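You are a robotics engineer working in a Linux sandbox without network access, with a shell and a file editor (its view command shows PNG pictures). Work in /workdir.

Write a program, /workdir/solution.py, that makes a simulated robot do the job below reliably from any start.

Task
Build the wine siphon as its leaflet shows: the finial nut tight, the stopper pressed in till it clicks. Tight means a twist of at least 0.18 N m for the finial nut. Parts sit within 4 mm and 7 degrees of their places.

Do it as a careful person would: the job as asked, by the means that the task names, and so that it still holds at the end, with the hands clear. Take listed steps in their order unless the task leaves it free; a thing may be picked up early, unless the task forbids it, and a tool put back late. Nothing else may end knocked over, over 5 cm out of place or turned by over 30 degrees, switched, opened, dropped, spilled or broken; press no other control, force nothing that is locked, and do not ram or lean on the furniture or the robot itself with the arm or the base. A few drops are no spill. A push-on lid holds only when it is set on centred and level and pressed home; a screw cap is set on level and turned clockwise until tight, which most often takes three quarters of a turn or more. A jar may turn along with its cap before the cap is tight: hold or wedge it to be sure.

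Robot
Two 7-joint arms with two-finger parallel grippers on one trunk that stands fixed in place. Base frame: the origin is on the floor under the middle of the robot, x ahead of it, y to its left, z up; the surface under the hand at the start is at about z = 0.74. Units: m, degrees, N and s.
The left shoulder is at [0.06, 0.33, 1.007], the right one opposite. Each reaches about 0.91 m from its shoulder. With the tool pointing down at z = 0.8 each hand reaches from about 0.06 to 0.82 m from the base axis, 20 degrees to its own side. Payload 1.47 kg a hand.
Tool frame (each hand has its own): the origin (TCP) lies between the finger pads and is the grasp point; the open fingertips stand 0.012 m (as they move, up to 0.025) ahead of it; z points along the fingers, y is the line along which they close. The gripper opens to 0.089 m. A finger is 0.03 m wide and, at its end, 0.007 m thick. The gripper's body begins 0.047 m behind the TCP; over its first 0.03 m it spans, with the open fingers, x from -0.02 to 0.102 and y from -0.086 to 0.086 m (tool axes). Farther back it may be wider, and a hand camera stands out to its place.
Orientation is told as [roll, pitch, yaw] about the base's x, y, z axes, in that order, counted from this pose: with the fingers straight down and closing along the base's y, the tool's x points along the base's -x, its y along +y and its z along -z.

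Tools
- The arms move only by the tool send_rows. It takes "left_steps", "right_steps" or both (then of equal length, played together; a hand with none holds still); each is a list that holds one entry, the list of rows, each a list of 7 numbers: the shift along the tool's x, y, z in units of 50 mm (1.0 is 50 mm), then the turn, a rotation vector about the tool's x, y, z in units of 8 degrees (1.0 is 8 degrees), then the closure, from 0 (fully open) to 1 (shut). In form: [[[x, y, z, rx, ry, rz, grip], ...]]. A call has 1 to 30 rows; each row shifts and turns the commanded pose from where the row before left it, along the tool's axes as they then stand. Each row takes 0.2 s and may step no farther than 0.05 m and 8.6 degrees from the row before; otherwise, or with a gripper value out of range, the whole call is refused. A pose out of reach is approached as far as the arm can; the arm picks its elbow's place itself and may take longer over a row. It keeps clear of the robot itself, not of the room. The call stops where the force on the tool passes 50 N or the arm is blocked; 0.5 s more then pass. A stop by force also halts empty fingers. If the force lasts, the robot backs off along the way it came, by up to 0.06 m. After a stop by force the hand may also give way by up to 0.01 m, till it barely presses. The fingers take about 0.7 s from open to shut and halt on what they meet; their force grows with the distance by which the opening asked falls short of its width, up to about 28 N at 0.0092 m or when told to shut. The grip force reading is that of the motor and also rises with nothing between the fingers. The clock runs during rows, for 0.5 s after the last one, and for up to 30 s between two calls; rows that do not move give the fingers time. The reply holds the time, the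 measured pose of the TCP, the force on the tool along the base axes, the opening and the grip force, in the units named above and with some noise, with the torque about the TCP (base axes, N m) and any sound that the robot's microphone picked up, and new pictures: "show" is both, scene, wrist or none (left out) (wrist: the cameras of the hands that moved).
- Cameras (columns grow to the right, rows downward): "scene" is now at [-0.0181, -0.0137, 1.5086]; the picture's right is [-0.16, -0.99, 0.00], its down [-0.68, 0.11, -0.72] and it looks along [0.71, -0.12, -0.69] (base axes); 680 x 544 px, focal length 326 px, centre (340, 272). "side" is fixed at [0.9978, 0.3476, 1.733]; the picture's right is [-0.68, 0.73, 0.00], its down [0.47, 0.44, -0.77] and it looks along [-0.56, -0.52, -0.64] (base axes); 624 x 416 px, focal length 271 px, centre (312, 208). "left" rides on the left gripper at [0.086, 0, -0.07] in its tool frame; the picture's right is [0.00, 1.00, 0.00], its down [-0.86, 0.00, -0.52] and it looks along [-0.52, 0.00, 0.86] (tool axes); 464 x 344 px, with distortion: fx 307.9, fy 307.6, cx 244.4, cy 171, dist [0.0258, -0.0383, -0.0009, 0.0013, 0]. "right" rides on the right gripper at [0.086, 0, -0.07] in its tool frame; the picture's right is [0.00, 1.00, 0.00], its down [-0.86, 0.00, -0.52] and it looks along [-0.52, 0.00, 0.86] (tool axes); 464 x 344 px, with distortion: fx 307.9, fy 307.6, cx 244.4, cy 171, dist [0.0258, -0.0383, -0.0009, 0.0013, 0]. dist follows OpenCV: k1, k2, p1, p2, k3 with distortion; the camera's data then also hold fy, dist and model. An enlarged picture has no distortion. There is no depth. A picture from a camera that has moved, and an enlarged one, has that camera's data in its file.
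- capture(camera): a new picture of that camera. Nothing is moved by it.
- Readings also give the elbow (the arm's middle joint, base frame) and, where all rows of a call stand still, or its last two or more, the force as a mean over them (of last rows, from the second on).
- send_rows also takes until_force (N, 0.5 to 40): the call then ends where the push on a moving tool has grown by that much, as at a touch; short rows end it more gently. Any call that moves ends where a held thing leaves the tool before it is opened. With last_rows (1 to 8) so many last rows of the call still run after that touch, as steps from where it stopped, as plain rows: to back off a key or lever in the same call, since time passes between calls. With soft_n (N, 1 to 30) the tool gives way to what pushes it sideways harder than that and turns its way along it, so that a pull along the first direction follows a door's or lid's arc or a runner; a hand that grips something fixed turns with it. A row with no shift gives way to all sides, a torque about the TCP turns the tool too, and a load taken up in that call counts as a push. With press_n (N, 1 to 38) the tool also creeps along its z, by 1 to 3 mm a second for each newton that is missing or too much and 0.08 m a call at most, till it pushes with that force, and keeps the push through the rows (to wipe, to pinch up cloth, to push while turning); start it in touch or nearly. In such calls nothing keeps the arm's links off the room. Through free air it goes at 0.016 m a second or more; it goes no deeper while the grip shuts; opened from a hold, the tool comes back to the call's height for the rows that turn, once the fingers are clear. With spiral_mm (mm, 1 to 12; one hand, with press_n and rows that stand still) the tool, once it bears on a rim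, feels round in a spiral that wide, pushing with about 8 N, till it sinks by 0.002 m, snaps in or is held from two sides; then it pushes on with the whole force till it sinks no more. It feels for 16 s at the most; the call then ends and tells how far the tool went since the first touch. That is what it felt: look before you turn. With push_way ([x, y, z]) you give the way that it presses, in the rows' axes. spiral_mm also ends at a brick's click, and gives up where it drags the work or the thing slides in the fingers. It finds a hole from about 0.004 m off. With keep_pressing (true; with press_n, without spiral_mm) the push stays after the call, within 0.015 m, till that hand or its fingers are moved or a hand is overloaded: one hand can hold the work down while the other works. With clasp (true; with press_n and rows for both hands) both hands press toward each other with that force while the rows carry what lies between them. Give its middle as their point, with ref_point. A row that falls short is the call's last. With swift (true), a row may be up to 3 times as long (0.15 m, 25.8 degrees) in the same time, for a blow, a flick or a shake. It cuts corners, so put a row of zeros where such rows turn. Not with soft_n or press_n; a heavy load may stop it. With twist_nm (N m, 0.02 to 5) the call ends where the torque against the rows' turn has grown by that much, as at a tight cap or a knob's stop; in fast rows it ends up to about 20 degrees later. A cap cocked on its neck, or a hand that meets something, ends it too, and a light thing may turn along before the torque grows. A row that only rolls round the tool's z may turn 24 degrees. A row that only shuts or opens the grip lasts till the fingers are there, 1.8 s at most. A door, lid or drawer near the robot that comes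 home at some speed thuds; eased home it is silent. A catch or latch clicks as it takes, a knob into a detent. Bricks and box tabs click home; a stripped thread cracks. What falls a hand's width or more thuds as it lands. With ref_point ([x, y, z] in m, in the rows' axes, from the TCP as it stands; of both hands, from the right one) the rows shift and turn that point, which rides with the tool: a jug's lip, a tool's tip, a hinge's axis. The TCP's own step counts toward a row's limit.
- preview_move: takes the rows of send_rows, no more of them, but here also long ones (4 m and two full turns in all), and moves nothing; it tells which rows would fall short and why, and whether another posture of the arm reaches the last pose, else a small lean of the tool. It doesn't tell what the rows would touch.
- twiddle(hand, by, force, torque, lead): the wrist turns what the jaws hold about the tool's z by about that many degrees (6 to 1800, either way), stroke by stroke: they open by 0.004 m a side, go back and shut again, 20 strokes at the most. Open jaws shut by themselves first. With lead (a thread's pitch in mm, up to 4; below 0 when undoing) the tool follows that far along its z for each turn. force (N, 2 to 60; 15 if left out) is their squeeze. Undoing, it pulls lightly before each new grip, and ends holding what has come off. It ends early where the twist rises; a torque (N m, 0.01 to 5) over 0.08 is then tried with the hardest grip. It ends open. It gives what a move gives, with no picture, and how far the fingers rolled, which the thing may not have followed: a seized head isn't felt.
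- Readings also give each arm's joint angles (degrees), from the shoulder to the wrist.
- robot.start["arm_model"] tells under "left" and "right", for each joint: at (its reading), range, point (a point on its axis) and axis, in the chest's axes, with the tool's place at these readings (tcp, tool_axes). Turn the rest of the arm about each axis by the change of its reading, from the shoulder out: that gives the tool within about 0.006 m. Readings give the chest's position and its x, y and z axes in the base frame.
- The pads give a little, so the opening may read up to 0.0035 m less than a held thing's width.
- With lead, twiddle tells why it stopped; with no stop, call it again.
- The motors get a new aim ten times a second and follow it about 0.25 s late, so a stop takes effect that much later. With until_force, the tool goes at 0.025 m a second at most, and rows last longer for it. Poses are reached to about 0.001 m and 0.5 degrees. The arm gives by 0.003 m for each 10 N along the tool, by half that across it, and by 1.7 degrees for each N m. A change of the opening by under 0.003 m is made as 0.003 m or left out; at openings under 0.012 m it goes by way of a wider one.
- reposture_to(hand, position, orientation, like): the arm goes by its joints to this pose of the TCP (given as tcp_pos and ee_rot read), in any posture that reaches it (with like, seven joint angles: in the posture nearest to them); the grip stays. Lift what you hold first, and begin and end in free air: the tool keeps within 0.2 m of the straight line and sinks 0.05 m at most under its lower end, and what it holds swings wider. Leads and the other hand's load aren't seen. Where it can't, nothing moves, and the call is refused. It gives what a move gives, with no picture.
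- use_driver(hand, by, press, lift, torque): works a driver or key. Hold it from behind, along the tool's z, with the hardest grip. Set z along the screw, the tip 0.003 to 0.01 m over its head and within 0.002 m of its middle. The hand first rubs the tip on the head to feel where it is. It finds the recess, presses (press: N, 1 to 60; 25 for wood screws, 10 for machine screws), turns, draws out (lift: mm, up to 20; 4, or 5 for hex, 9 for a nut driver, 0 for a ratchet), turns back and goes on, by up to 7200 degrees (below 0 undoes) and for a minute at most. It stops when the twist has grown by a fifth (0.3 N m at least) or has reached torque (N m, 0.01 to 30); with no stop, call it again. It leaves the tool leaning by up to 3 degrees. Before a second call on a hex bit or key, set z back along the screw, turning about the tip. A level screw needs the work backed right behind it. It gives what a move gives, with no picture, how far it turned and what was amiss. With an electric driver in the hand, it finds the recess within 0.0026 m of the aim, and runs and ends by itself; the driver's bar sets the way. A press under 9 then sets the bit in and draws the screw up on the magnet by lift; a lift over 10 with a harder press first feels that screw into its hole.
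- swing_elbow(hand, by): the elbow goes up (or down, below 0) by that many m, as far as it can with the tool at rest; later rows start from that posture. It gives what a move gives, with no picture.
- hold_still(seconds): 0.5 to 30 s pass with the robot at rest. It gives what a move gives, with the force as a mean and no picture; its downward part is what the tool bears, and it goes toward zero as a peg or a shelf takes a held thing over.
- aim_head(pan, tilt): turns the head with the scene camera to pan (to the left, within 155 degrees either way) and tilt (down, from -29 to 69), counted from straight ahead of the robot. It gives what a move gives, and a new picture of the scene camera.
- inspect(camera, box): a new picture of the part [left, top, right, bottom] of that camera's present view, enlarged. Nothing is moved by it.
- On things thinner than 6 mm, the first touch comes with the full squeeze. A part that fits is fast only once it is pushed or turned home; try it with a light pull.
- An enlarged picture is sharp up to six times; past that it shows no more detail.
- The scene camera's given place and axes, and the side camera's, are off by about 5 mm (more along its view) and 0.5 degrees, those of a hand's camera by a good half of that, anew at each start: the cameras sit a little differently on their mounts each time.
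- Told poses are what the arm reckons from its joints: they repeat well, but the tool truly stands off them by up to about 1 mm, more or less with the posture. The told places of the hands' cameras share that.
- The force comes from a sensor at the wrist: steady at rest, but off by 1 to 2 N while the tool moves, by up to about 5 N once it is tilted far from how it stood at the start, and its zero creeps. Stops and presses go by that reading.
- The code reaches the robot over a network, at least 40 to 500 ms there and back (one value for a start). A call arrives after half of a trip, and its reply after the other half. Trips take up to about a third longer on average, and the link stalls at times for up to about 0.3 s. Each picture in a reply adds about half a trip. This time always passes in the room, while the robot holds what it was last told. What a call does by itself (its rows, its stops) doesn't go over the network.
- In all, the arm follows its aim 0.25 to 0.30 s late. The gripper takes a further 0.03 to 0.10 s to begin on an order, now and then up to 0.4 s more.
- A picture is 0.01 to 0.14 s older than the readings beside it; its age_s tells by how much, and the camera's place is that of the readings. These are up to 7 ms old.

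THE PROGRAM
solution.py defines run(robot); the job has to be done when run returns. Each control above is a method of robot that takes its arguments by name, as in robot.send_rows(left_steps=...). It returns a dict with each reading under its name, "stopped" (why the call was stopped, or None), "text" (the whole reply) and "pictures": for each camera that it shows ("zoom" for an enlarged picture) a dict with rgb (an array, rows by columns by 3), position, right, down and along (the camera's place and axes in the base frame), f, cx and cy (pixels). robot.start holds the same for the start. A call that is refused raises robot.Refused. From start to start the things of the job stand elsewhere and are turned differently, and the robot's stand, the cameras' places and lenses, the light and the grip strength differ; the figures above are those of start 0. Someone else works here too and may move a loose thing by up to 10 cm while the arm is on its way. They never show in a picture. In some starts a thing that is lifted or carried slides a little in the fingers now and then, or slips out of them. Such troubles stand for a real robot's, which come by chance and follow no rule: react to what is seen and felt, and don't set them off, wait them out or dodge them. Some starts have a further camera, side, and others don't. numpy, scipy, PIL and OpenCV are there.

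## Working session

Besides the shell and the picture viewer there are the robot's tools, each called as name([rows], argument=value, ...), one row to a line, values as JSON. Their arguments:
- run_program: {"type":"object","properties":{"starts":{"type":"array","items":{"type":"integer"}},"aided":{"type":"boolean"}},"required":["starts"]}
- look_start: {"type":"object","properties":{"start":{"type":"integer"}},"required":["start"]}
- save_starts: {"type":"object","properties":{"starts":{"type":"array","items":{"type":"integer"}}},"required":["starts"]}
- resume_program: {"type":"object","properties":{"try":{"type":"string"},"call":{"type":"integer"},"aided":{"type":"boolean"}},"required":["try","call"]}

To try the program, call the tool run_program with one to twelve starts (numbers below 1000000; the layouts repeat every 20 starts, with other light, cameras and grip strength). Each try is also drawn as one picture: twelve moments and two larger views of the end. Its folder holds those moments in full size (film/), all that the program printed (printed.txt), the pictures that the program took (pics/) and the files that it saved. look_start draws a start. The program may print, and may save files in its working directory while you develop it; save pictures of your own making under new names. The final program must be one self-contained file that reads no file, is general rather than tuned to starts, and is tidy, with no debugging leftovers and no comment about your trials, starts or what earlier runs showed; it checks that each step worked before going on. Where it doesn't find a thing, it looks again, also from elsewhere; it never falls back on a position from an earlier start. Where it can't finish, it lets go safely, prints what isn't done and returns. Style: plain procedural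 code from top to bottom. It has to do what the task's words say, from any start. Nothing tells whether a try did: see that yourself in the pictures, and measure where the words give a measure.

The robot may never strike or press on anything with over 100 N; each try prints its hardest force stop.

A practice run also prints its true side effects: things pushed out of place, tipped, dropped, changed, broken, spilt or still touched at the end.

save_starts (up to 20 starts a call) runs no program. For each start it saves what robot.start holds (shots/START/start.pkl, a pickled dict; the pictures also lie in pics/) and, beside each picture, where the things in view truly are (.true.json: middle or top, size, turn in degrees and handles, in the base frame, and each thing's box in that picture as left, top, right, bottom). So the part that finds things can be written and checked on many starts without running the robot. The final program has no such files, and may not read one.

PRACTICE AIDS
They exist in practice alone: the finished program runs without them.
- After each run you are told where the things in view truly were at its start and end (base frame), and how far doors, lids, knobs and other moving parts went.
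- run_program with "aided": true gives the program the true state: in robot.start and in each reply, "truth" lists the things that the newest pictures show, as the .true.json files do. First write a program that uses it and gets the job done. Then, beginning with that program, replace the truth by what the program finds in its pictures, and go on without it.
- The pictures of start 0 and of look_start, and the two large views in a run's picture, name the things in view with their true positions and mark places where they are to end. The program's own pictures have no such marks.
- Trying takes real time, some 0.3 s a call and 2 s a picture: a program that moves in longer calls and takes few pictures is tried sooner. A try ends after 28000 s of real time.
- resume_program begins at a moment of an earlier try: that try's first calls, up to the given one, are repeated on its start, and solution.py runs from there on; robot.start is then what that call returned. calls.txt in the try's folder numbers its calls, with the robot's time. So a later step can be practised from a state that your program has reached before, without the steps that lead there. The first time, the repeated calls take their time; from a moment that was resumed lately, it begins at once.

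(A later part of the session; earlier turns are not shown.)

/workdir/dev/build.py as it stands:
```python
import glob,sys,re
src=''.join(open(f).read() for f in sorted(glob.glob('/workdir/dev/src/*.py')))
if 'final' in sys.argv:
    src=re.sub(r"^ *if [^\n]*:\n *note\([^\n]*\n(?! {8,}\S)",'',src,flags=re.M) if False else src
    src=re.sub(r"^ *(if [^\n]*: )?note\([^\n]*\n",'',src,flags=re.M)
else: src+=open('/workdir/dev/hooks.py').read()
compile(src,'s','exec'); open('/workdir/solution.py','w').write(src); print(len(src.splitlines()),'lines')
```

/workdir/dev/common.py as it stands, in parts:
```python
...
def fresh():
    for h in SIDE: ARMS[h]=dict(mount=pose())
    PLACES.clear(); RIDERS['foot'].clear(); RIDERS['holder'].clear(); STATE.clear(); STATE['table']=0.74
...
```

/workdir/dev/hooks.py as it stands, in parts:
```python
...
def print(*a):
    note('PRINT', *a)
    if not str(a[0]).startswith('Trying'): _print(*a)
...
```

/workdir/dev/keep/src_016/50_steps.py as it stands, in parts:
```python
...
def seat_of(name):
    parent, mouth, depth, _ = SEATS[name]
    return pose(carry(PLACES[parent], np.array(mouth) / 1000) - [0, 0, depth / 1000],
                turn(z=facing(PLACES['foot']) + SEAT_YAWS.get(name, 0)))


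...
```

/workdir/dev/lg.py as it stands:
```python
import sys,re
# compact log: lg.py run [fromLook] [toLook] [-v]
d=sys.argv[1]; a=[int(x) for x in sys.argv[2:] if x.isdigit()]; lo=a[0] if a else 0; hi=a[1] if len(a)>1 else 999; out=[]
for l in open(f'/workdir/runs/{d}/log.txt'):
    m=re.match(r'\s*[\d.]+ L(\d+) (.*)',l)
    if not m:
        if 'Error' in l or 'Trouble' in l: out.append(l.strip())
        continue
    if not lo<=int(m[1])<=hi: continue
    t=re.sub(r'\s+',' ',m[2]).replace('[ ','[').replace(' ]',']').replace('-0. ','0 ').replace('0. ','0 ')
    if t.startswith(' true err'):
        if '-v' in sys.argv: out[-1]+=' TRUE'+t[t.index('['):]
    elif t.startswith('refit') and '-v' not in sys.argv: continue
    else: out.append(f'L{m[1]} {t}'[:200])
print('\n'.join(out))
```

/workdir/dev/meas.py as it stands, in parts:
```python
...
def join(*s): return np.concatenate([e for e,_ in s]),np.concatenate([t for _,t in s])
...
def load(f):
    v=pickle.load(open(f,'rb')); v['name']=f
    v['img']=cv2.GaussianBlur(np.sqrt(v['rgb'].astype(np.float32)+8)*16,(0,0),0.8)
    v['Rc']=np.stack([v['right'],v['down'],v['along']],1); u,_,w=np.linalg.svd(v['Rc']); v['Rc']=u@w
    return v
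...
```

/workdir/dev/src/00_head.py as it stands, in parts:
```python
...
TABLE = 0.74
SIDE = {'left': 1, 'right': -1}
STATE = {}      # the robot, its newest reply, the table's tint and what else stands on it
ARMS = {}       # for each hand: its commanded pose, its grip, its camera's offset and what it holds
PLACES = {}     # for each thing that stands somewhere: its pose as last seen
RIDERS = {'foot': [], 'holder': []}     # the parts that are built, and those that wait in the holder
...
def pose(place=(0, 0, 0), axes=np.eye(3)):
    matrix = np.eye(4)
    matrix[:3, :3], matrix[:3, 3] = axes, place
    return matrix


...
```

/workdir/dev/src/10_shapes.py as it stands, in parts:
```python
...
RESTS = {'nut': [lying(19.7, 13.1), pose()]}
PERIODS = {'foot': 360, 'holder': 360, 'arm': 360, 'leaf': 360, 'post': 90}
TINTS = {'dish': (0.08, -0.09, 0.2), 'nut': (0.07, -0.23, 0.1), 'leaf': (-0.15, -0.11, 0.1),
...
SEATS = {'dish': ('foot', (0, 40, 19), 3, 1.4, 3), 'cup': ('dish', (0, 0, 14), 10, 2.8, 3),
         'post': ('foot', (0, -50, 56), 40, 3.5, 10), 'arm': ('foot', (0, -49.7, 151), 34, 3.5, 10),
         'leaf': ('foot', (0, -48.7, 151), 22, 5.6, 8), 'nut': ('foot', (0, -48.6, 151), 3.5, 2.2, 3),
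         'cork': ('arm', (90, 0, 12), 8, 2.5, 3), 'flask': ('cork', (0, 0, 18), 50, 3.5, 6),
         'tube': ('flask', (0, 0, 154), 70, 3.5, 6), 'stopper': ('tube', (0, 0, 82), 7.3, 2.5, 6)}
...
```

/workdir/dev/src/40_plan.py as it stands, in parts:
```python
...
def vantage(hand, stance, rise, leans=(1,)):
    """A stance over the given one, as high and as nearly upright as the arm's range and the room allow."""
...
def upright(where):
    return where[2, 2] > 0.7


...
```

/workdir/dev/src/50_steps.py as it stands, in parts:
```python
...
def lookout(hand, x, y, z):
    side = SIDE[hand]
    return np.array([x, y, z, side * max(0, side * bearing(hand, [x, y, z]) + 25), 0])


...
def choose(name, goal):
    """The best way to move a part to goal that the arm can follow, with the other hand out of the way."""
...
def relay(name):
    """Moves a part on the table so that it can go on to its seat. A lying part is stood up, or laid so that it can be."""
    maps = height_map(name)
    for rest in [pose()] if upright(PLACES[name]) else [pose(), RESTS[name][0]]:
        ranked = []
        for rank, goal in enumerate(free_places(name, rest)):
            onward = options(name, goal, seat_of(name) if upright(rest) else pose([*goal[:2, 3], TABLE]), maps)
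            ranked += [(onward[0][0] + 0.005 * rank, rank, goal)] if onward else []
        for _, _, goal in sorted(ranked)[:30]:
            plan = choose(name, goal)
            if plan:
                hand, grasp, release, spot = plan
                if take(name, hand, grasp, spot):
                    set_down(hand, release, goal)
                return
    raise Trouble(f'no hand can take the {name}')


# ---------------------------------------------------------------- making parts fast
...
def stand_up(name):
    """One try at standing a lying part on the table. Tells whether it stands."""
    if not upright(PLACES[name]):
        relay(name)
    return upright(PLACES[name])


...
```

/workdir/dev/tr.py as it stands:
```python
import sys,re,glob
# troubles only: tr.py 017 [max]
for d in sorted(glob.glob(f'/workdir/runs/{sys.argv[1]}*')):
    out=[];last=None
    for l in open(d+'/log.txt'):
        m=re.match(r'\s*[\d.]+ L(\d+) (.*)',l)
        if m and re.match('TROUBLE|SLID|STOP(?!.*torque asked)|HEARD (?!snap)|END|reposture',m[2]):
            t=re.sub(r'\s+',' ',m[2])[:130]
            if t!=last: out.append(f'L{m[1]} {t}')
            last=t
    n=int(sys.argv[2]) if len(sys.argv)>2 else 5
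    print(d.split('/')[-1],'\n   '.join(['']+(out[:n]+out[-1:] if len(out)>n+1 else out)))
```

```bash
cd /workdir/dev; python3 - <<'E'
p='src/50_steps.py'; s=open(p).read()
s=s.replace('''    for rest in [pose()] if upright(PLACES[name]) else [pose(), RESTS[name][0]]:
''','''    for rest in [pose()] * (name not in TOPPLING) + ([] if upright(PLACES[name]) else RESTS[name][:1]):
''')
s=s.replace('''                    set_down(hand, release, goal)
                return
''','''                    set_down(hand, release, goal)
                    travel(hand, vantage(hand, ARMS[hand]['stance'], 0.02, (0, 0.5, 1)))
                    still_there(name, hand, [look(hand)])
                return
''')
open(p,'w').write(s)
p='src/10_shapes.py'; s=open(p).read()
s=s.replace("PERIODS = {","TOPPLING = ('post', 'flask', 'tube')\nPERIODS = {")
open(p,'w').write(s)
E
cat > t_plan.py <<'E'
exec(open('/workdir/dev/common.py').read())
def note(*a): pass
def park(h): ARMS[h]['stance']=lookout(h,0.33,0.42*SIDE[h],TABLE+0.32)
def in_reach(h,s): return True
out=[]
def take(name,hand,g,spot): out.append(f'[{name} {hand[0]}{g[4]:.0f}:{g[3]:.0f}'); return True
def set_down(hand,r,goal): PLACES[cur]=goal; out.append(f'>{r[3]:.0f},{r[4]:.0f}@{goal[0,3]:.2f},{goal[1,3]:.2f}]')
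def travel(*a): pass
def look(h): pass
def still_there(*a): pass
for f in sorted(sum((glob.glob(f'/workdir/runs/{a}*/world2.pkl') for a in sys.argv[1:]),[])):
    fresh(); P,STATE['foreign'],STATE['free'],STATE['wood']=pickle.load(open(f,'rb')); PLACES.update(P); STATE['failed']=[]
    for h in SIDE: ARMS[h].update(holds=None,grip=0); park(h)
    out.clear(); t=time.time(); cur='nut'
    try:
        for _ in range(3): stand_up('nut')
    except Trouble as e: out.append('NUTUP-FAIL')
    for cur in SEATS:
        try:
            for _ in range(3):
                plan=choose(cur,seat_of(cur))
                if plan: break
                relay(cur)
            hand,g,r,spot=plan; out.append(f'{cur} {hand[0]}{g[4]:.0f}')
        except Trouble as e: out.append(cur+' FAIL')
        PLACES[cur]=seat_of(cur); RIDERS['foot'].append(cur)
    print(f.split('/')[-2][-3:],' '.join(out),round(time.time()-t),flush=True)
E
timeout 570 python3 t_plan.py 016_start2/ 017
```

```text
t40 [nut l-55:89 >0,35@0.49,-0.23] dish r0 cup r0 post r-22 arm r-22 leaf r0 nut r0 cork r0 flask l22 tube l32 stopper l12 7
t41 [nut r-32:-187 >-120,-32@0.39,-0.36] [nut r35:-120 >-90,-55@0.39,-0.30] dish r0 cup l0 post l0 arm r0 leaf l0 nut r0 cork r0 flask l0 tube l0 stopper l0 19
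t43 [nut r0:-107 >-60,0@0.40,-0.35] [nut r35:-60 >-60,-55@0.39,-0.29] dish l0 cup r0 post r0 arm r0 leaf r0 nut r0 cork r0 flask l12 tube r12 stopper r0 21
t44 [nut r-55:-261 >-255,35@0.39,-0.28] dish l0 cup l0 post r0 arm r0 leaf r0 nut r0 cork r0 flask l0 tube l12 stopper l0 9
t45 [nut r35:-70 >-75,-55@0.54,-0.36] dish r-12 cup l12 post r-22 arm r0 leaf r0 nut r0 cork r-12 flask l32 tube l-32 stopper l-32 8
t46 [nut r-55:-158 >-150,35@0.54,-0.39] dish r0 cup r12 post r-32 arm r0 leaf r0 nut r0 cork r-12 flask l32 tube l-32 stopper l-32 8
t47 [nut r-55:-117 >-45,35@0.34,-0.20] dish l0 cup l12 post l0 arm r0 leaf r0 nut r0 cork r0 flask l0 tube l0 stopper l0 10
t48 [nut r35:-79 >-60,-55@0.43,-0.25] dish l0 cup r0 post r-12 arm r0 leaf r0 nut r0 cork r0 flask l12 tube l22 stopper l-12 9
t49 [nut r35:-16 >-45,-55@0.50,-0.24] dish l0 cup r0 post l22 arm r0 leaf r0 nut r0 cork r0 flask l22 tube l22 stopper l-22 9
t50 [nut r-55:-185 >-165,35@0.34,-0.43] dish l0 cup l12 post r0 [arm r0:-143 >-270,0@0.34,-0.36] arm r0 leaf l0 nut r0 cork r0 flask l0 tube r0 stopper l0 14
t51 [nut r-55:-110 >-30,35@0.39,-0.16] dish r0 cup l0 post r0 arm r0 leaf l-12 nut r0 cork r0 flask l0 tube r12 stopper r0 9
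t52 [nut r35:-158 >-75,-55@0.43,-0.21] dish l0 cup l0 post l0 arm r0 leaf r0 nut r0 cork r0 flask l0 tube l12 stopper l0 6
```

```bash
cd /workdir/dev; python3 build.py
```

```text
1519 lines
```

run_program(starts=[53,54,55,56,57,58,59,60,65,66,69,70], aided=true)

```text
start 53: the program ran to its end; ended at 768 s after 320 calls; force stops 0; side effects: none; picture: runs/018_start53/film.png
truly, at the start (base frame, m): copper drip dish middle [0.517, -0.016, 0.747], turned -135.0 degrees; stoneware tasting cup middle [0.497, 0.148, 0.764], turned -34.0 degrees; square iron post middle [0.653, 0.145, 0.813], turned -92.0 degrees; ring arm middle [0.673, -0.293, 0.746], turned -61.0 degrees; iron vine leaf middle [0.514, -0.2, 0.746], turned 18.0 degrees; cork ring middle [0.497, -0.337, 0.749], turned 166.0 degrees; siphon flask middle [0.658, 0.32, 0.823], turned 88.0 degrees; ice tube middle [0.656, 0.24, 0.786], turned 88.0 degrees; finial nut middle [0.601, -0.182, 0.753], turned -174.0 degrees; tube stopper middle [0.654, 0.193, 0.757], turned 88.0 degrees; siphon foot middle [0.63, -0.04, 0.768], turned -90.0 degrees; parts holder middle [0.656, 0.238, 0.768], turned -92.0 degrees
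truly, at the end (base frame, m): copper drip dish middle [0.631, 0.0, 0.763], turned -135.0 degrees; stoneware tasting cup middle [0.63, 0.0, 0.784], turned -34.0 degrees; square iron post middle [0.63, -0.089, 0.824], turned -90.0 degrees; ring arm middle [0.632, -0.033, 0.863], turned -91.0 degrees; iron vine leaf middle [0.63, -0.114, 0.876], turned -91.0 degrees; cork ring middle [0.633, 0.001, 0.87], turned -164.0 degrees; siphon flask middle [0.634, 0.0, 0.906], turned 60.0 degrees; ice tube middle [0.636, 0.002, 0.954], turned 45.0 degrees; finial nut middle [0.631, -0.088, 0.899], turned -105.0 degrees; tube stopper middle [0.637, 0.003, 0.998], turned 120.0 degrees
The siphon is built.

start 54: the program ran to its end; ended at 800 s after 337 calls; force stops 0; side effects: none; picture: runs/018_start54/film.png
truly, at the start (base frame, m): copper drip dish middle [0.461, 0.216, 0.747], turned 92.0 degrees; stoneware tasting cup middle [0.479, 0.339, 0.764], turned -66.0 degrees; square iron post middle [0.591, 0.2, 0.813], turned -92.0 degrees; ring arm middle [0.52, -0.224, 0.746], turned -19.0 degrees; iron vine leaf middle [0.466, 0.07, 0.746], turned 98.0 degrees; cork ring middle [0.632, -0.369, 0.749], turned -119.0 degrees; siphon flask middle [0.596, 0.375, 0.823], turned 88.0 degrees; ice tube middle [0.594, 0.295, 0.786], turned 88.0 degrees; finial nut middle [0.442, -0.363, 0.753], turned -45.0 degrees; tube stopper middle [0.592, 0.248, 0.757], turned 88.0 degrees; siphon foot middle [0.58, 0.06, 0.768], turned -90.0 degrees; parts holder middle [0.594, 0.292, 0.768], turned -92.0 degrees; siphon leaflet middle [0.811, -0.189, 0.873], turned -94.0 degrees; basket pin middle [0.635, -0.47, 0.769], turned 90.0 degrees
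truly, at the end (base frame, m): copper drip dish middle [0.58, 0.1, 0.763], turned 92.0 degrees; stoneware tasting cup middle [0.579, 0.099, 0.784], turned -63.0 degrees; square iron post middle [0.58, 0.011, 0.824], turned -90.0 degrees; ring arm middle [0.581, 0.067, 0.863], turned -91.0 degrees; iron vine leaf middle [0.58, -0.014, 0.876], turned -91.0 degrees; cork ring middle [0.582, 0.101, 0.87], turned -43.0 degrees; siphon flask middle [0.583, 0.1, 0.906], turned 75.0 degrees; ice tube middle [0.585, 0.102, 0.954], turned 79.0 degrees; finial nut middle [0.581, 0.012, 0.899], turned -131.0 degrees; tube stopper middle [0.585, 0.102, 0.998], turned 90.0 degrees; parts holder middle [0.594, 0.292, 0.768], turned -92.0 degrees; basket pin middle [0.635, -0.47, 0.769], turned 90.0 degrees; basket pin middle [0.635, -0.52, 0.769], turned 90.0 degrees; pin block middle [0.635, -0.495, 0.751], turned 90.0 degrees
The siphon is built.

start 55: the program ran to its end; ended at 819 s after 277 calls; force stops 0; side effects: none; picture: runs/018_start55/film.png
truly, at the start (base frame, m): copper drip dish middle [0.405, 0.075, 0.747], turned -122.0 degrees; stoneware tasting cup middle [0.383, 0.193, 0.764], turned -143.0 degrees; square iron post middle [0.483, 0.25, 0.813], turned -104.0 degrees; ring arm middle [0.539, -0.19, 0.746], turned 83.0 degrees; iron vine leaf middle [0.384, -0.239, 0.746], turned 172.0 degrees; cork ring middle [0.434, -0.413, 0.749], turned -177.0 degrees; siphon flask middle [0.525, 0.42, 0.823], turned 76.0 degrees; ice tube middle [0.506, 0.342, 0.786], turned 76.0 degrees; finial nut middle [0.438, -0.103, 0.753], turned -84.0 degrees; tube stopper middle [0.494, 0.297, 0.757], turned 76.0 degrees; siphon foot middle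 [0.53, 0.06, 0.768], turned -90.0 degrees; parts holder middle [0.505, 0.34, 0.768], turned -104.0 degrees; tap leaflet middle [0.711, 0.28, 0.873], turned 90.0 degrees
truly, at the end (base frame, m): copper drip dish middle [0.53, 0.1, 0.763], turned -122.0 degrees; stoneware tasting cup middle [0.529, 0.099, 0.784], turned -141.0 degrees; square iron post middle [0.53, 0.011, 0.824], turned -90.0 degrees; ring arm middle [0.531, 0.066, 0.863], turned -91.0 degrees; iron vine leaf middle [0.53, -0.014, 0.876], turned -91.0 degrees; cork ring middle [0.531, 0.1, 0.87], turned -147.0 degrees; siphon flask middle [0.531, 0.099, 0.906], turned 60.0 degrees; ice tube middle [0.531, 0.098, 0.954], turned 61.0 degrees; finial nut middle [0.53, 0.012, 0.899], turned -91.0 degrees; tube stopper middle [0.532, 0.099, 0.998], turned 76.0 degrees; parts holder middle [0.505, 0.34, 0.768], turned -104.0 degrees; basket pin middle [0.585, -0.47, 0.769], turned 90.0 degrees; basket pin middle [0.585, -0.52, 0.769], turned 90.0 degrees; pin block middle [0.585, -0.495, 0.751], turned 90.0 degrees; spindle wing nut middle [0.585, -0.62, 0.752], turned 90.0 degrees
The siphon is built.

start 56: the program ran to its end; ended at 880 s after 309 calls; force stops 0; side effects: none; picture: runs/018_start56/film.png
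truly, at the start (base frame, m): copper drip dish middle [0.365, 0.308, 0.747], turned -164.0 degrees; stoneware tasting cup middle [0.343, -0.078, 0.764], turned -164.0 degrees; square iron post middle [0.474, 0.147, 0.813], turned -95.0 degrees; ring arm middle [0.468, -0.331, 0.746], turned -158.0 degrees; iron vine leaf middle [0.352, 0.113, 0.746], turned -160.0 degrees; cork ring middle [0.405, -0.202, 0.749], turned -134.0 degrees; siphon flask middle [0.49, 0.322, 0.823], turned 85.0 degrees; ice tube middle [0.483, 0.242, 0.786], turned 85.0 degrees; finial nut middle [0.326, -0.248, 0.753], turned 46.0 degrees; tube stopper middle [0.479, 0.195, 0.757], turned 85.0 degrees; siphon foot middle [0.48, -0.04, 0.768], turned -90.0 degrees; parts holder middle [0.483, 0.24, 0.768], turned -95.0 degrees; tap leaflet middle [0.661, 0.18, 0.873], turned 90.0 degrees; siphon leaflet middle [0.694, -0.277, 0.873], turned -101.0 degrees
truly, at the end (base frame, m): copper drip dish middle [0.481, -0.001, 0.763], turned 165.0 degrees; stoneware tasting cup middle [0.48, 0.0, 0.784], turned -164.0 degrees; square iron post middle [0.48, -0.089, 0.824], turned -90.0 degrees; ring arm middle [0.48, -0.034, 0.863], turned -90.0 degrees; iron vine leaf middle [0.479, -0.114, 0.876], turned -91.0 degrees; cork ring middle [0.48, 0.0, 0.87], turned -119.0 degrees; siphon flask middle [0.48, -0.001, 0.906], turned 75.0 degrees; ice tube middle [0.479, 0.0, 0.954], turned 75.0 degrees; finial nut middle [0.48, -0.088, 0.899], turned -94.0 degrees; tube stopper middle [0.479, 0.001, 0.998], turned 45.0 degrees; basket pin middle [0.535, -0.57, 0.769], turned 90.0 degrees; parts holder middle [0.482, 0.24, 0.768], turned -95.0 degrees; basket pin middle [0.535, -0.62, 0.769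], turned 90.0 degrees; pin block middle [0.535, -0.595, 0.751], turned 90.0 degrees
The siphon is built.

start 57: the program ran to its end; ended at 906 s after 357 calls; force stops 0; side effects: none; picture: runs/018_start57/film.png
truly, at the start (base frame, m): copper drip dish middle [0.407, 0.07, 0.747], turned 99.0 degrees; stoneware tasting cup middle [0.436, 0.168, 0.764], turned -171.0 degrees; square iron post middle [0.53, 0.117, 0.813], turned -104.0 degrees; ring arm middle [0.561, -0.294, 0.746], turned 54.0 degrees; iron vine leaf middle [0.447, -0.047, 0.746], turned -161.0 degrees; cork ring middle [0.457, -0.52, 0.749], turned -35.0 degrees; siphon flask middle [0.572, 0.287, 0.823], turned 76.0 degrees; ice tube middle [0.553, 0.209, 0.786], turned 76.0 degrees; finial nut middle [0.484, -0.168, 0.753], turned 179.0 degrees; tube stopper middle [0.542, 0.164, 0.757], turned 76.0 degrees; parts holder middle [0.552, 0.207, 0.768], turned -104.0 degrees; siphon foot middle [0.58, -0.09, 0.768], turned -90.0 degrees; tap leaflet middle [0.761, 0.13, 0.873], turned 90.0 degrees; siphon leaflet middle [0.785, -0.332, 0.873], turned -92.0 degrees
truly, at the end (base frame, m): copper drip dish middle [0.581, -0.05, 0.763], turned 100.0 degrees; stoneware tasting cup middle [0.58, -0.05, 0.784], turned -171.0 degrees; square iron post middle [0.58, -0.139, 0.824], turned -180.0 degrees; ring arm middle [0.58, -0.083, 0.863], turned -91.0 degrees; iron vine leaf middle [0.58, -0.164, 0.876], turned -90.0 degrees; cork ring middle [0.58, -0.05, 0.87], turned -4.0 degrees; siphon flask middle [0.58, -0.05, 0.906], turned 31.0 degrees; ice tube middle [0.579, -0.049, 0.954], turned 45.0 degrees; finial nut middle [0.58, -0.138, 0.899], turned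 -160.0 degrees; tube stopper middle [0.579, -0.049, 0.998], turned 74.0 degrees; parts holder middle [0.552, 0.207, 0.768], turned -104.0 degrees
The siphon is built.

start 58: the program ran to its end; ended at 1106 s after 522 calls; force stops 0; side effects: none; picture: runs/018_start58/film.png
truly, at the start (base frame, m): copper drip dish middle [0.507, -0.02, 0.747], turned 36.0 degrees; stoneware tasting cup middle [0.512, 0.402, 0.764], turned -108.0 degrees; square iron post middle [0.615, 0.211, 0.813], turned -87.0 degrees; ring arm middle [0.605, -0.218, 0.746], turned -124.0 degrees; iron vine leaf middle [0.541, 0.097, 0.746], turned -98.0 degrees; cork ring middle [0.615, -0.357, 0.749], turned 39.0 degrees; siphon flask middle [0.607, 0.386, 0.823], turned 93.0 degrees; ice tube middle [0.61, 0.306, 0.786], turned 93.0 degrees; finial nut middle [0.495, -0.157, 0.753], turned -96.0 degrees; tube stopper middle [0.613, 0.259, 0.757], turned 93.0 degrees; siphon foot middle [0.68, 0.01, 0.768], turned -90.0 degrees; parts holder middle [0.61, 0.303, 0.768], turned -87.0 degrees
truly, at the end (base frame, m): copper drip dish middle [0.681, 0.051, 0.763], turned 36.0 degrees; stoneware tasting cup middle [0.68, 0.05, 0.784], turned -143.0 degrees; square iron post middle [0.68, -0.039, 0.824], turned -180.0 degrees; ring arm middle [0.68, 0.017, 0.861], turned -90.0 degrees; iron vine leaf middle [0.68, -0.064, 0.874], turned -90.0 degrees; cork ring middle [0.615, -0.357, 0.749], turned 39.0 degrees; siphon flask middle [0.607, 0.386, 0.823], turned 93.0 degrees; ice tube middle [0.61, 0.306, 0.786], turned 93.0 degrees; finial nut middle [0.524, -0.358, 0.753], turned -180.0 degrees; tube stopper middle [0.613, 0.259, 0.757], turned 93.0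 degrees; parts holder middle [0.61, 0.303, 0.768], turned -87.0 degrees
Giving up, as the nut could not be set in its place.
Not done: nut, cork, flask, tube, stopper.

start 59: the program ran to its end; ended at 791 s after 308 calls; force stops 0; side effects: none; picture: runs/018_start59/film.png
truly, at the start (base frame, m): copper drip dish middle [0.382, -0.051, 0.747], turned -32.0 degrees; stoneware tasting cup middle [0.405, 0.109, 0.764], turned 43.0 degrees; square iron post middle [0.505, 0.199, 0.813], turned -94.0 degrees; ring arm middle [0.47, -0.285, 0.746], turned 179.0 degrees; iron vine leaf middle [0.398, -0.165, 0.746], turned 106.0 degrees; cork ring middle [0.436, -0.456, 0.749], turned -21.0 degrees; siphon flask middle [0.518, 0.374, 0.823], turned 86.0 degrees; ice tube middle [0.512, 0.294, 0.786], turned 86.0 degrees; finial nut middle [0.587, -0.361, 0.753], turned 161.0 degrees; tube stopper middle [0.508, 0.247, 0.757], turned 86.0 degrees; parts holder middle [0.512, 0.291, 0.768], turned -94.0 degrees; siphon foot middle [0.53, 0.01, 0.768], turned -90.0 degrees; siphon leaflet middle [0.754, -0.229, 0.873], turned -97.0 degrees; tap leaflet middle [0.711, 0.23, 0.873], turned 90.0 degrees
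truly, at the end (base frame, m): copper drip dish middle [0.531, 0.051, 0.763], turned -32.0 degrees; stoneware tasting cup middle [0.53, 0.051, 0.784], turned 44.0 degrees; square iron post middle [0.53, -0.039, 0.824], turned -90.0 degrees; ring arm middle [0.531, 0.017, 0.863], turned -91.0 degrees; iron vine leaf middle [0.531, -0.064, 0.876], turned -91.0 degrees; cork ring middle [0.531, 0.05, 0.87], turned -22.0 degrees; siphon flask middle [0.532, 0.049, 0.906], turned 76.0 degrees; ice tube middle [0.533, 0.051, 0.954], turned 75.0 degrees; finial nut middle [0.531, -0.038, 0.899], turned -108.0 degrees; tube stopper middle [0.533, 0.052, 0.998], turned 45.0 degrees; parts holder middle [0.512, 0.291, 0.768], turned -94.0 degrees; basket pin middle [0.585, -0.52, 0.769], turned 90.0 degrees; basket pin middle [0.585, -0.57, 0.769], turned 90.0 degrees; pin block middle [0.585, -0.545, 0.751], turned 90.0 degrees
The siphon is built.

start 60: the program ran to its end; ended at 738 s after 293 calls; force stops 0; side effects: none; picture: runs/018_start60/film.png
truly, at the start (base frame, m): copper drip dish middle [0.495, -0.07, 0.747], turned -24.0 degrees; stoneware tasting cup middle [0.498, 0.073, 0.764], turned 38.0 degrees; square iron post middle [0.633, 0.108, 0.813], turned -96.0 degrees; ring arm middle [0.644, -0.285, 0.746], turned 11.0 degrees; iron vine leaf middle [0.508, -0.331, 0.746], turned 18.0 degrees; cork ring middle [0.671, -0.467, 0.749], turned -94.0 degrees; siphon flask middle [0.65, 0.282, 0.823], turned 84.0 degrees; ice tube middle [0.642, 0.202, 0.786], turned 84.0 degrees; finial nut middle [0.503, -0.183, 0.753], turned -90.0 degrees; tube stopper middle [0.637, 0.156, 0.757], turned 84.0 degrees; siphon foot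 middle [0.63, -0.09, 0.768], turned -90.0 degrees; parts holder middle [0.642, 0.2, 0.768], turned -96.0 degrees; tap leaflet middle [0.811, 0.13, 0.873], turned 90.0 degrees; siphon leaflet middle [0.844, -0.341, 0.873], turned -86.0 degrees
truly, at the end (base frame, m): copper drip dish middle [0.631, -0.05, 0.763], turned -24.0 degrees; stoneware tasting cup middle [0.63, -0.05, 0.784], turned 38.0 degrees; square iron post middle [0.63, -0.139, 0.824], turned -90.0 degrees; ring arm middle [0.631, -0.083, 0.863], turned -90.0 degrees; iron vine leaf middle [0.63, -0.164, 0.876], turned -91.0 degrees; cork ring middle [0.631, -0.05, 0.87], turned -79.0 degrees; siphon flask middle [0.631, -0.05, 0.906], turned 30.0 degrees; ice tube middle [0.632, -0.049, 0.954], turned 45.0 degrees; finial nut middle [0.63, -0.138, 0.899], turned 150.0 degrees; tube stopper middle [0.632, -0.048, 0.998], turned 0.0 degrees
The siphon is built.

start 65: the program ran to its end; ended at 771 s after 289 calls; force stops 0; side effects: none; picture: runs/018_start65/film.png
truly, at the start (base frame, m): copper drip dish middle [0.537, 0.154, 0.747], turned -25.0 degrees; stoneware tasting cup middle [0.534, 0.268, 0.764], turned 179.0 degrees; square iron post middle [0.698, 0.052, 0.813], turned -89.0 degrees; ring arm middle [0.615, -0.289, 0.746], turned -84.0 degrees; iron vine leaf middle [0.571, 0.061, 0.746], turned 166.0 degrees; cork ring middle [0.582, -0.523, 0.749], turned 50.0 degrees; siphon flask middle [0.695, 0.227, 0.823], turned 91.0 degrees; ice tube middle [0.696, 0.147, 0.786], turned 91.0 degrees; finial nut middle [0.548, -0.398, 0.753], turned -71.0 degrees; tube stopper middle [0.697, 0.1, 0.757], turned 91.0 degrees; siphon foot middle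 [0.68, -0.09, 0.768], turned -90.0 degrees; parts holder middle [0.696, 0.144, 0.768], turned -89.0 degrees
truly, at the end (base frame, m): copper drip dish middle [0.681, -0.051, 0.763], turned -26.0 degrees; stoneware tasting cup middle [0.681, -0.051, 0.784], turned 150.0 degrees; square iron post middle [0.68, -0.139, 0.824], turned -90.0 degrees; ring arm middle [0.681, -0.083, 0.863], turned -91.0 degrees; iron vine leaf middle [0.68, -0.164, 0.876], turned -91.0 degrees; cork ring middle [0.681, -0.05, 0.87], turned 5.0 degrees; siphon flask middle [0.68, -0.05, 0.906], turned 45.0 degrees; ice tube middle [0.68, -0.049, 0.954], turned 135.0 degrees; finial nut middle [0.68, -0.138, 0.899], turned -105.0 degrees; tube stopper middle [0.68, -0.048, 0.998], turned 120.0 degrees
The siphon is built.

start 66: the program ran to its end; ended at 715 s after 289 calls; force stops 0; side effects: none; picture: runs/018_start66/film.png
truly, at the start (base frame, m): copper drip dish middle [0.564, -0.093, 0.747], turned 139.0 degrees; stoneware tasting cup middle [0.546, 0.088, 0.764], turned -152.0 degrees; square iron post middle [0.665, 0.106, 0.813], turned -98.0 degrees; ring arm middle [0.71, -0.475, 0.746], turned -24.0 degrees; iron vine leaf middle [0.587, -0.281, 0.746], turned 91.0 degrees; cork ring middle [0.741, -0.279, 0.749], turned -59.0 degrees; siphon flask middle [0.689, 0.279, 0.823], turned 82.0 degrees; ice tube middle [0.678, 0.2, 0.786], turned 82.0 degrees; finial nut middle [0.645, -0.379, 0.753], turned 23.0 degrees; tube stopper middle [0.672, 0.153, 0.757], turned 82.0 degrees; siphon foot middle [0.68, -0.09, 0.768], turned -90.0 degrees; parts holder middle [0.678, 0.197, 0.768], turned -98.0 degrees; siphon leaflet middle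 [0.931, -0.315, 0.873], turned -85.0 degrees; basket pin middle [0.735, -0.62, 0.769], turned 90.0 degrees; pin block middle [0.735, -0.645, 0.751], turned 90.0 degrees; basket pin middle [0.735, -0.67, 0.769], turned 90.0 degrees
truly, at the end (base frame, m): copper drip dish middle [0.68, -0.049, 0.763], turned 139.0 degrees; stoneware tasting cup middle [0.678, -0.048, 0.784], turned -151.0 degrees; square iron post middle [0.68, -0.139, 0.824], turned -90.0 degrees; ring arm middle [0.681, -0.084, 0.863], turned -91.0 degrees; iron vine leaf middle [0.68, -0.164, 0.876], turned -91.0 degrees; cork ring middle [0.682, -0.05, 0.87], turned -59.0 degrees; siphon flask middle [0.683, -0.051, 0.906], turned 30.0 degrees; ice tube middle [0.683, -0.051, 0.954], turned 137.0 degrees; finial nut middle [0.681, -0.138, 0.899], turned 0.0 degrees; tube stopper middle [0.683, -0.051, 0.998], turned 137.0 degrees
The siphon is built.

start 69: the program ran to its end; ended at 735 s after 287 calls; force stops 0; side effects: none; picture: runs/018_start69/film.png
truly, at the start (base frame, m): copper drip dish middle [0.521, 0.071, 0.747], turned 114.0 degrees; stoneware tasting cup middle [0.495, -0.028, 0.764], turned -160.0 degrees; square iron post middle [0.618, 0.18, 0.813], turned -68.0 degrees; ring arm middle [0.614, -0.316, 0.746], turned -82.0 degrees; iron vine leaf middle [0.493, -0.118, 0.746], turned 39.0 degrees; cork ring middle [0.496, -0.416, 0.749], turned -141.0 degrees; siphon flask middle [0.554, 0.343, 0.823], turned 112.0 degrees; ice tube middle [0.583, 0.269, 0.786], turned 112.0 degrees; finial nut middle [0.636, -0.196, 0.753], turned -15.0 degrees; tube stopper middle [0.6, 0.225, 0.757], turned 112.0 degrees; siphon foot middle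 [0.63, -0.04, 0.768], turned -90.0 degrees; parts holder middle [0.584, 0.266, 0.768], turned -68.0 degrees; siphon leaflet middle [0.82, -0.295, 0.873], turned -96.0 degrees
truly, at the end (base frame, m): copper drip dish middle [0.63, 0.0, 0.763], turned 113.0 degrees; stoneware tasting cup middle [0.63, 0.001, 0.784], turned -160.0 degrees; square iron post middle [0.63, -0.089, 0.824], turned -90.0 degrees; ring arm middle [0.631, -0.033, 0.863], turned -91.0 degrees; iron vine leaf middle [0.63, -0.113, 0.876], turned -91.0 degrees; cork ring middle [0.632, 0.001, 0.87], turned -110.0 degrees; siphon flask middle [0.633, 0.001, 0.906], turned 75.0 degrees; ice tube middle [0.634, 0.002, 0.954], turned 60.0 degrees; finial nut middle [0.63, -0.088, 0.899], turned -85.0 degrees; tube stopper middle [0.634, 0.003, 0.998], turned 135.0 degrees; parts holder middle [0.584, 0.266, 0.768], turned -68.0 degrees
The siphon is built.

start 70: the program ran to its end; ended at 801 s after 329 calls; force stops 0; side effects: none; picture: runs/018_start70/film.png
truly, at the start (base frame, m): copper drip dish middle [0.366, -0.031, 0.747], turned 85.0 degrees; stoneware tasting cup middle [0.378, 0.297, 0.764], turned 28.0 degrees; square iron post middle [0.464, 0.073, 0.813], turned -96.0 degrees; ring arm middle [0.437, -0.318, 0.746], turned 36.0 degrees; iron vine leaf middle [0.35, -0.158, 0.746], turned -102.0 degrees; cork ring middle [0.435, -0.472, 0.749], turned 77.0 degrees; siphon flask middle [0.483, 0.247, 0.823], turned 84.0 degrees; ice tube middle [0.474, 0.168, 0.786], turned 84.0 degrees; finial nut middle [0.512, -0.47, 0.753], turned -151.0 degrees; tube stopper middle [0.469, 0.121, 0.757], turned 84.0 degrees; parts holder middle [0.474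, 0.165, 0.768], turned -96.0 degrees; siphon foot middle [0.48, -0.09, 0.768], turned -90.0 degrees; tap leaflet middle [0.661, 0.13, 0.873], turned 90.0 degrees; siphon leaflet middle [0.679, -0.341, 0.873], turned -89.0 degrees
truly, at the end (base frame, m): copper drip dish middle [0.481, -0.05, 0.763], turned 85.0 degrees; stoneware tasting cup middle [0.48, -0.051, 0.784], turned 28.0 degrees; square iron post middle [0.48, -0.139, 0.824], turned -90.0 degrees; ring arm middle [0.481, -0.083, 0.863], turned -91.0 degrees; iron vine leaf middle [0.48, -0.164, 0.876], turned -91.0 degrees; cork ring middle [0.48, -0.05, 0.87], turned 122.0 degrees; siphon flask middle [0.481, -0.051, 0.906], turned 75.0 degrees; ice tube middle [0.482, -0.05, 0.954], turned 75.0 degrees; finial nut middle [0.48, -0.138, 0.899], turned -123.0 degrees; tube stopper middle [0.482, -0.049, 0.998], turned 59.0 degrees; basket pin middle [0.535, -0.62, 0.769], turned 90.0 degrees; parts holder middle [0.474, 0.165, 0.768], turned -96.0 degrees; siphon leaflet middle [0.679, -0.341, 0.873], turned -89.0 degrees; basket pin middle [0.535, -0.67, 0.769], turned 90.0 degrees; pin block middle [0.535, -0.645, 0.751], turned 90.0 degrees
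The siphon is built.
```

```bash
cd /workdir; cp -r dev/src dev/keep/src_018; python3 dev/tr.py 018 6 | cut -c1-120 | grep -v "END\|reposture"; cat > dev/top.py <<'E'
import glob,pickle,sys,numpy as np
for d in sorted(sum((glob.glob(f'/workdir/runs/{a}*') for a in sys.argv[1:]),[])):
    last={}; out=[]
    for f in sorted(glob.glob(d+'/v*.pkl'))[35:]:
        p=pickle.load(open(f,'rb')); t=p['truth']; c=np.array(t['foot']['centre'])+[0,.04,0]; row=[]
        for k in ('cork','flask','tube','stopper'):
            e=(np.array(t[k]['centre'])-c)*1000
            if abs(e[:2]).max()<15 and k!=p['holds']:
                s=f"{k[0]}{e[0]:.0f},{e[1]:.0f}t{t[k]['tilt']}"
                if last.get(k)!=s: row.append(s); last[k]=s
        if row: out.append(f"L{f[-6:-4]}{'' if not p['holds'] else '*'} "+' '.join(row))
    print(d[-3:],' | '.join(out).replace('-0','0'))
E
python3 dev/top.py 018
```

```text
018_start53 
018_start54 
   L44 TROUBLE cork the right hand falls short of [ 0.581 0.106 0.953 -119.654 -12. ]
   L47 TROUBLE cork the right hand falls short of [ 0.58 0.107 0.954 -104.654 -12. ]
   L47 STOP send_rows stopped in row 13 (right hand): the held thing left the tool; the commanded pose is now the measur
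   L47 HEARD thud
   L47 TROUBLE cork the right hand was stopped: stopped in row 13 (right hand): the held thing left the tool; the comman
   L52 SLID cork
018_start55 
018_start56 
018_start57 
   L41 SLID nut
   L42 TROUBLE nut the nut has slid off the middle of the fingers
018_start58 
018_start59 
018_start60 
018_start65 
   L11 SLID nut
018_start66 
018_start69 
   L11 SLID nut
018_start70 
   L15 SLID nut
t53 L53 c1,2t1 | L58 c1,1t1 f3,2t1 | L63 c2,2t1 t4,3t1 | L68 c3,1t1 f4,0t1 t6,2t1 s7,3t1
t54 L53 c1,1t1 | L58 f2,1t1 | L63 t3,1t1 | L68 c2,1t1 f3,0t1 t5,2t1 s5,2t1
t55 L47 c1,1t1 | L52 f1,0t1 | L57 t1,0t1 | L62 c1,0t1 f1,-1t1 t1,-2t1 s2,-1t1
t56 L51 c-1,0t1 | L56 f-1,0t1 | L61 t-2,0t1 | L66 c0,0t1 f0,-1t1 t-1,0t1 s-1,1t1
t57 L63 c-1,1t1 | L68 c0,1t1 f0,1t1 | L73 t-1,1t1 | L78 c0,0t1 f0,0t1 s-1,1t1
t58 
t59 L51 c0,1t1 | L56 f1,0t1 | L61 t1,2t1 | L66 c1,0t1 f2,-1t1 t3,1t1 s3,2t1
t60 L47 c0,1t1 | L52 f1,1t1 | L57 t1,2t1 | L62 c1,0t1 f1,0t1 t2,1t1 s2,2t1
t65 L47 c0,0t1 | L52 f-1,1t1 | L57 c1,0t1 f0,1t1 t1,2t1 | L62 f0,0t1 t0,1t1 s0,2t1
t66 L49 c1,1t1 | L54 c1,0t1 f0,0t1 | L59 c2,1t1 f2,0t1 t3,0t1 | L64 c2,0t1 f3,-1t1 t3,-1t1 s3,-1t1
t69 L47 c1,1t1 | L52 c2,2t1 f3,2t1 | L57 t3,3t1 | L62 c2,1t1 f3,1t1 t4,2t1 s4,3t1
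t70 L55 c0,1t1 | L60 f1,1t1 | L65 t2,2t1 | L70 c0,0t1 f1,-1t1 t2,0t1 s2,1t1
```

```bash
cd /workdir; python3 dev/lg.py 018_start58 8 200 | grep "plan\|find\|TROUBLE\|PRINT\|preview" | cut -c1-140 | tail -32; python3 dev/lg.py 018_start53 48 70 | grep -v "gripped\|insert" | cut -c1-130
```

```text
L8 find cork [[1.55, 0.83], [0.89, 0.46], [0.76, 0.4]] [0.6156 -0.3558 0.74]
L8 find arm [[1.26, 0.75], [0.95, 0.57], [0.94, 0.55]] [0.5743 -0.2625 0.74]
L8 find cup [[1.02, 0.66], [0.7, 0.41], [0.37, 0.15]] [0.5143 0.4033 0.74]
L8 find leaf [[0.99, 0.58], [0.58, 0.17], [0.31, 0.03]] [0.5464 0.1222 0.74]
L8 find dish [[1.06, 0.6], [0.47, 0.1], [0.28, 0.04]] [0.5068 -0.0194 0.74]
L8 find nut [[0.8, 0.46], [0.62, 0.27], [0.49, 0.16]] [0.4941 -0.1737 0.7531]
L8 plan nut right [0.497 -0.154 0.768 -97.581 0.] [0.524 -0.186 0.768 -60 0.] [0 0 14.9]
L12 plan nut right [0.521 -0.188 0.768 -60.011 0.] [0.51 -0.252 0.768 -90 0.] [0 0 14.9]
L16 plan nut right [0.506 -0.252 0.768 -90.04 0.] [0.524 -0.326 0.768 -60 0.] [0 0 14.9]
L20 plan nut right [0.527 -0.325 0.768 -59.65 0.] [0.524 -0.324 0.768 -60 0.] [0 0 14.9]
L24 plan nut right [0.523 -0.324 0.768 -59.807 0.] [0.524 -0.328 0.768 -60 0.] [0 0 14.9]
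L28 plan nut right [0.524 -0.329 0.768 -59.821 0.] [0.524 -0.342 0.768 -90 0.] [0 0 14.9]
L32 plan nut right [0.524 -0.342 0.768 -89.961 0.] [0.514 -0.298 0.768 -60 0.] [0 0 14.9]
L36 plan nut right [0.514 -0.299 0.768 -59.708 0.] [0.524 -0.318 0.768 -60 0.] [0 0 14.9]
L40 plan nut right [0.524 -0.318 0.768 -59.786 0.] [0.524 -0.324 0.768 -60 0.] [0 0 14.9]
L44 plan dish left [0.505 -0.021 0.767 30 0.] [0.678 0.05 0.783 29.931 0.] [-2.5 0 17.2]
L49 plan cup left [0.512 0.401 0.795 45. 12.] [0.679 0.05 0.815 14.939 12.] [0 0 12.8]
L54 plan post left [0.618 0.208 0.848 92.859 22.] [0.677 -0.039 0.859 0.02 22.] [0 0 11.7]
L59 plan arm right [0.595 -0.232 0.77 -123.907 -12.] [0.682 -0.003 0.887 -89.965 -12.] [-6.5 0 22.4]
L64 plan leaf right [0.55 0.122 0.773 -8.012 12.] [0.683 -0.038 0.902 0.192 12.] [8.5 0 23.]
L69 plan nut right [0.525 -0.324 0.768 -59.968 0.] [0.524 -0.326 0.768 -60 0.] [0 0 14.9]
L73 plan nut right [0.525 -0.326 0.768 -59.763 0.] [0.522 -0.338 0.768 -60 0.] [0 0 14.9]
L77 plan nut right [0.522 -0.338 0.768 -59.842 0.] [0.524 -0.352 0.768 -90 0.] [0 0 14.9]
L81 plan nut right [0.524 -0.351 0.768 -89.982 0.] [0.526 -0.368 0.768 -120 0.] [0 0 14.9]
L85 plan nut right [0.527 -0.369 0.768 -119.961 0.] [0.524 -0.322 0.768 -60 0.] [0 0 14.9]
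L89 plan nut right [0.525 -0.322 0.768 -59.546 0.] [0.524 -0.324 0.768 -60 0.] [0 0 14.9]
L93 plan nut right [0.525 -0.324 0.768 -59.533 0.] [0.524 -0.326 0.768 -60 0.] [0 0 14.9]
L97 plan nut right [0.525 -0.327 0.768 -59.775 0.] [0.524 -0.34 0.768 -90 0.] [0 0 14.9]
L101 plan nut right [0.524 -0.34 0.768 -89.606 0.] [0.524 -0.356 0.768 -90 0.] [0 0 14.9]
L105 PRINT Giving up, as the nut could not be set in its place.
L105 PRINT Not done: nut, cork, flask, tube, stopper.
L105 END real 2064 {'send_rows': 1341, 'inspect': 168, 'preview_move': 204, 'reposture_to': 3, 'hold_still': 4} cpu 236
L48 sits nut 0.74 [0.1 -1. 0.] 0.1 True
L48 plan cork right [0.493 -0.333 0.771 -60 0.] [0.625 0.004 0.892 -29.768 0.] [-4. 0 17.4]
L52 lower 3 True 0.6 [0.1 0 0.7]
L53 sits cork 0.91 [-0.1 0.6 0.] 0.4 True
L53 reposture right [-17.7 -38.7 -0.5 135.2 -0.2 83.3 -154.4]
L53 plan flask left [0.653 0.316 0.907 43.703 22.] [0.624 0 0.99 15.138 22.] [0 0 18.6]
L57 lower 3 True -0.6 [0 0.4 2.]
L58 sits flask 0.68 [0.8 -0.1 0.] 0.5 True
L58 plan tube left [0.656 0.241 0.846 43.431 22.] [0.633 0.004 1.014 0.138 22.] [8. 0 22.2]
L62 lower 3 True -0.5 [0.4 0.3 1.2]
L63 sits tube 0.92 [1. -0.2 0.] 0.4 True
L63 plan stopper left [0.655 0.197 0.786 88.609 -22.] [0.633 0.006 1.029 120.138 -22.] [-6.5 0 22.2]
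L67 lower 3 True -1.2 [-0.2 0.2 1.1]
L67 HEARD snap
L67 press [-0.3 1.5 20.2] [-0.2 -0.2 2.4 -0.1 1.4] True
L68 sits stopper 0.88 [2.6 -1.3 -0.] 0.6 True
L68 PRINT The siphon is built.
L68 END real 1581 {'send_rows': 989, 'inspect': 110, 'preview_move': 36, 'twiddle': 279, 'reposture_to': 2, 'hold_still': 1} cpu 7
```

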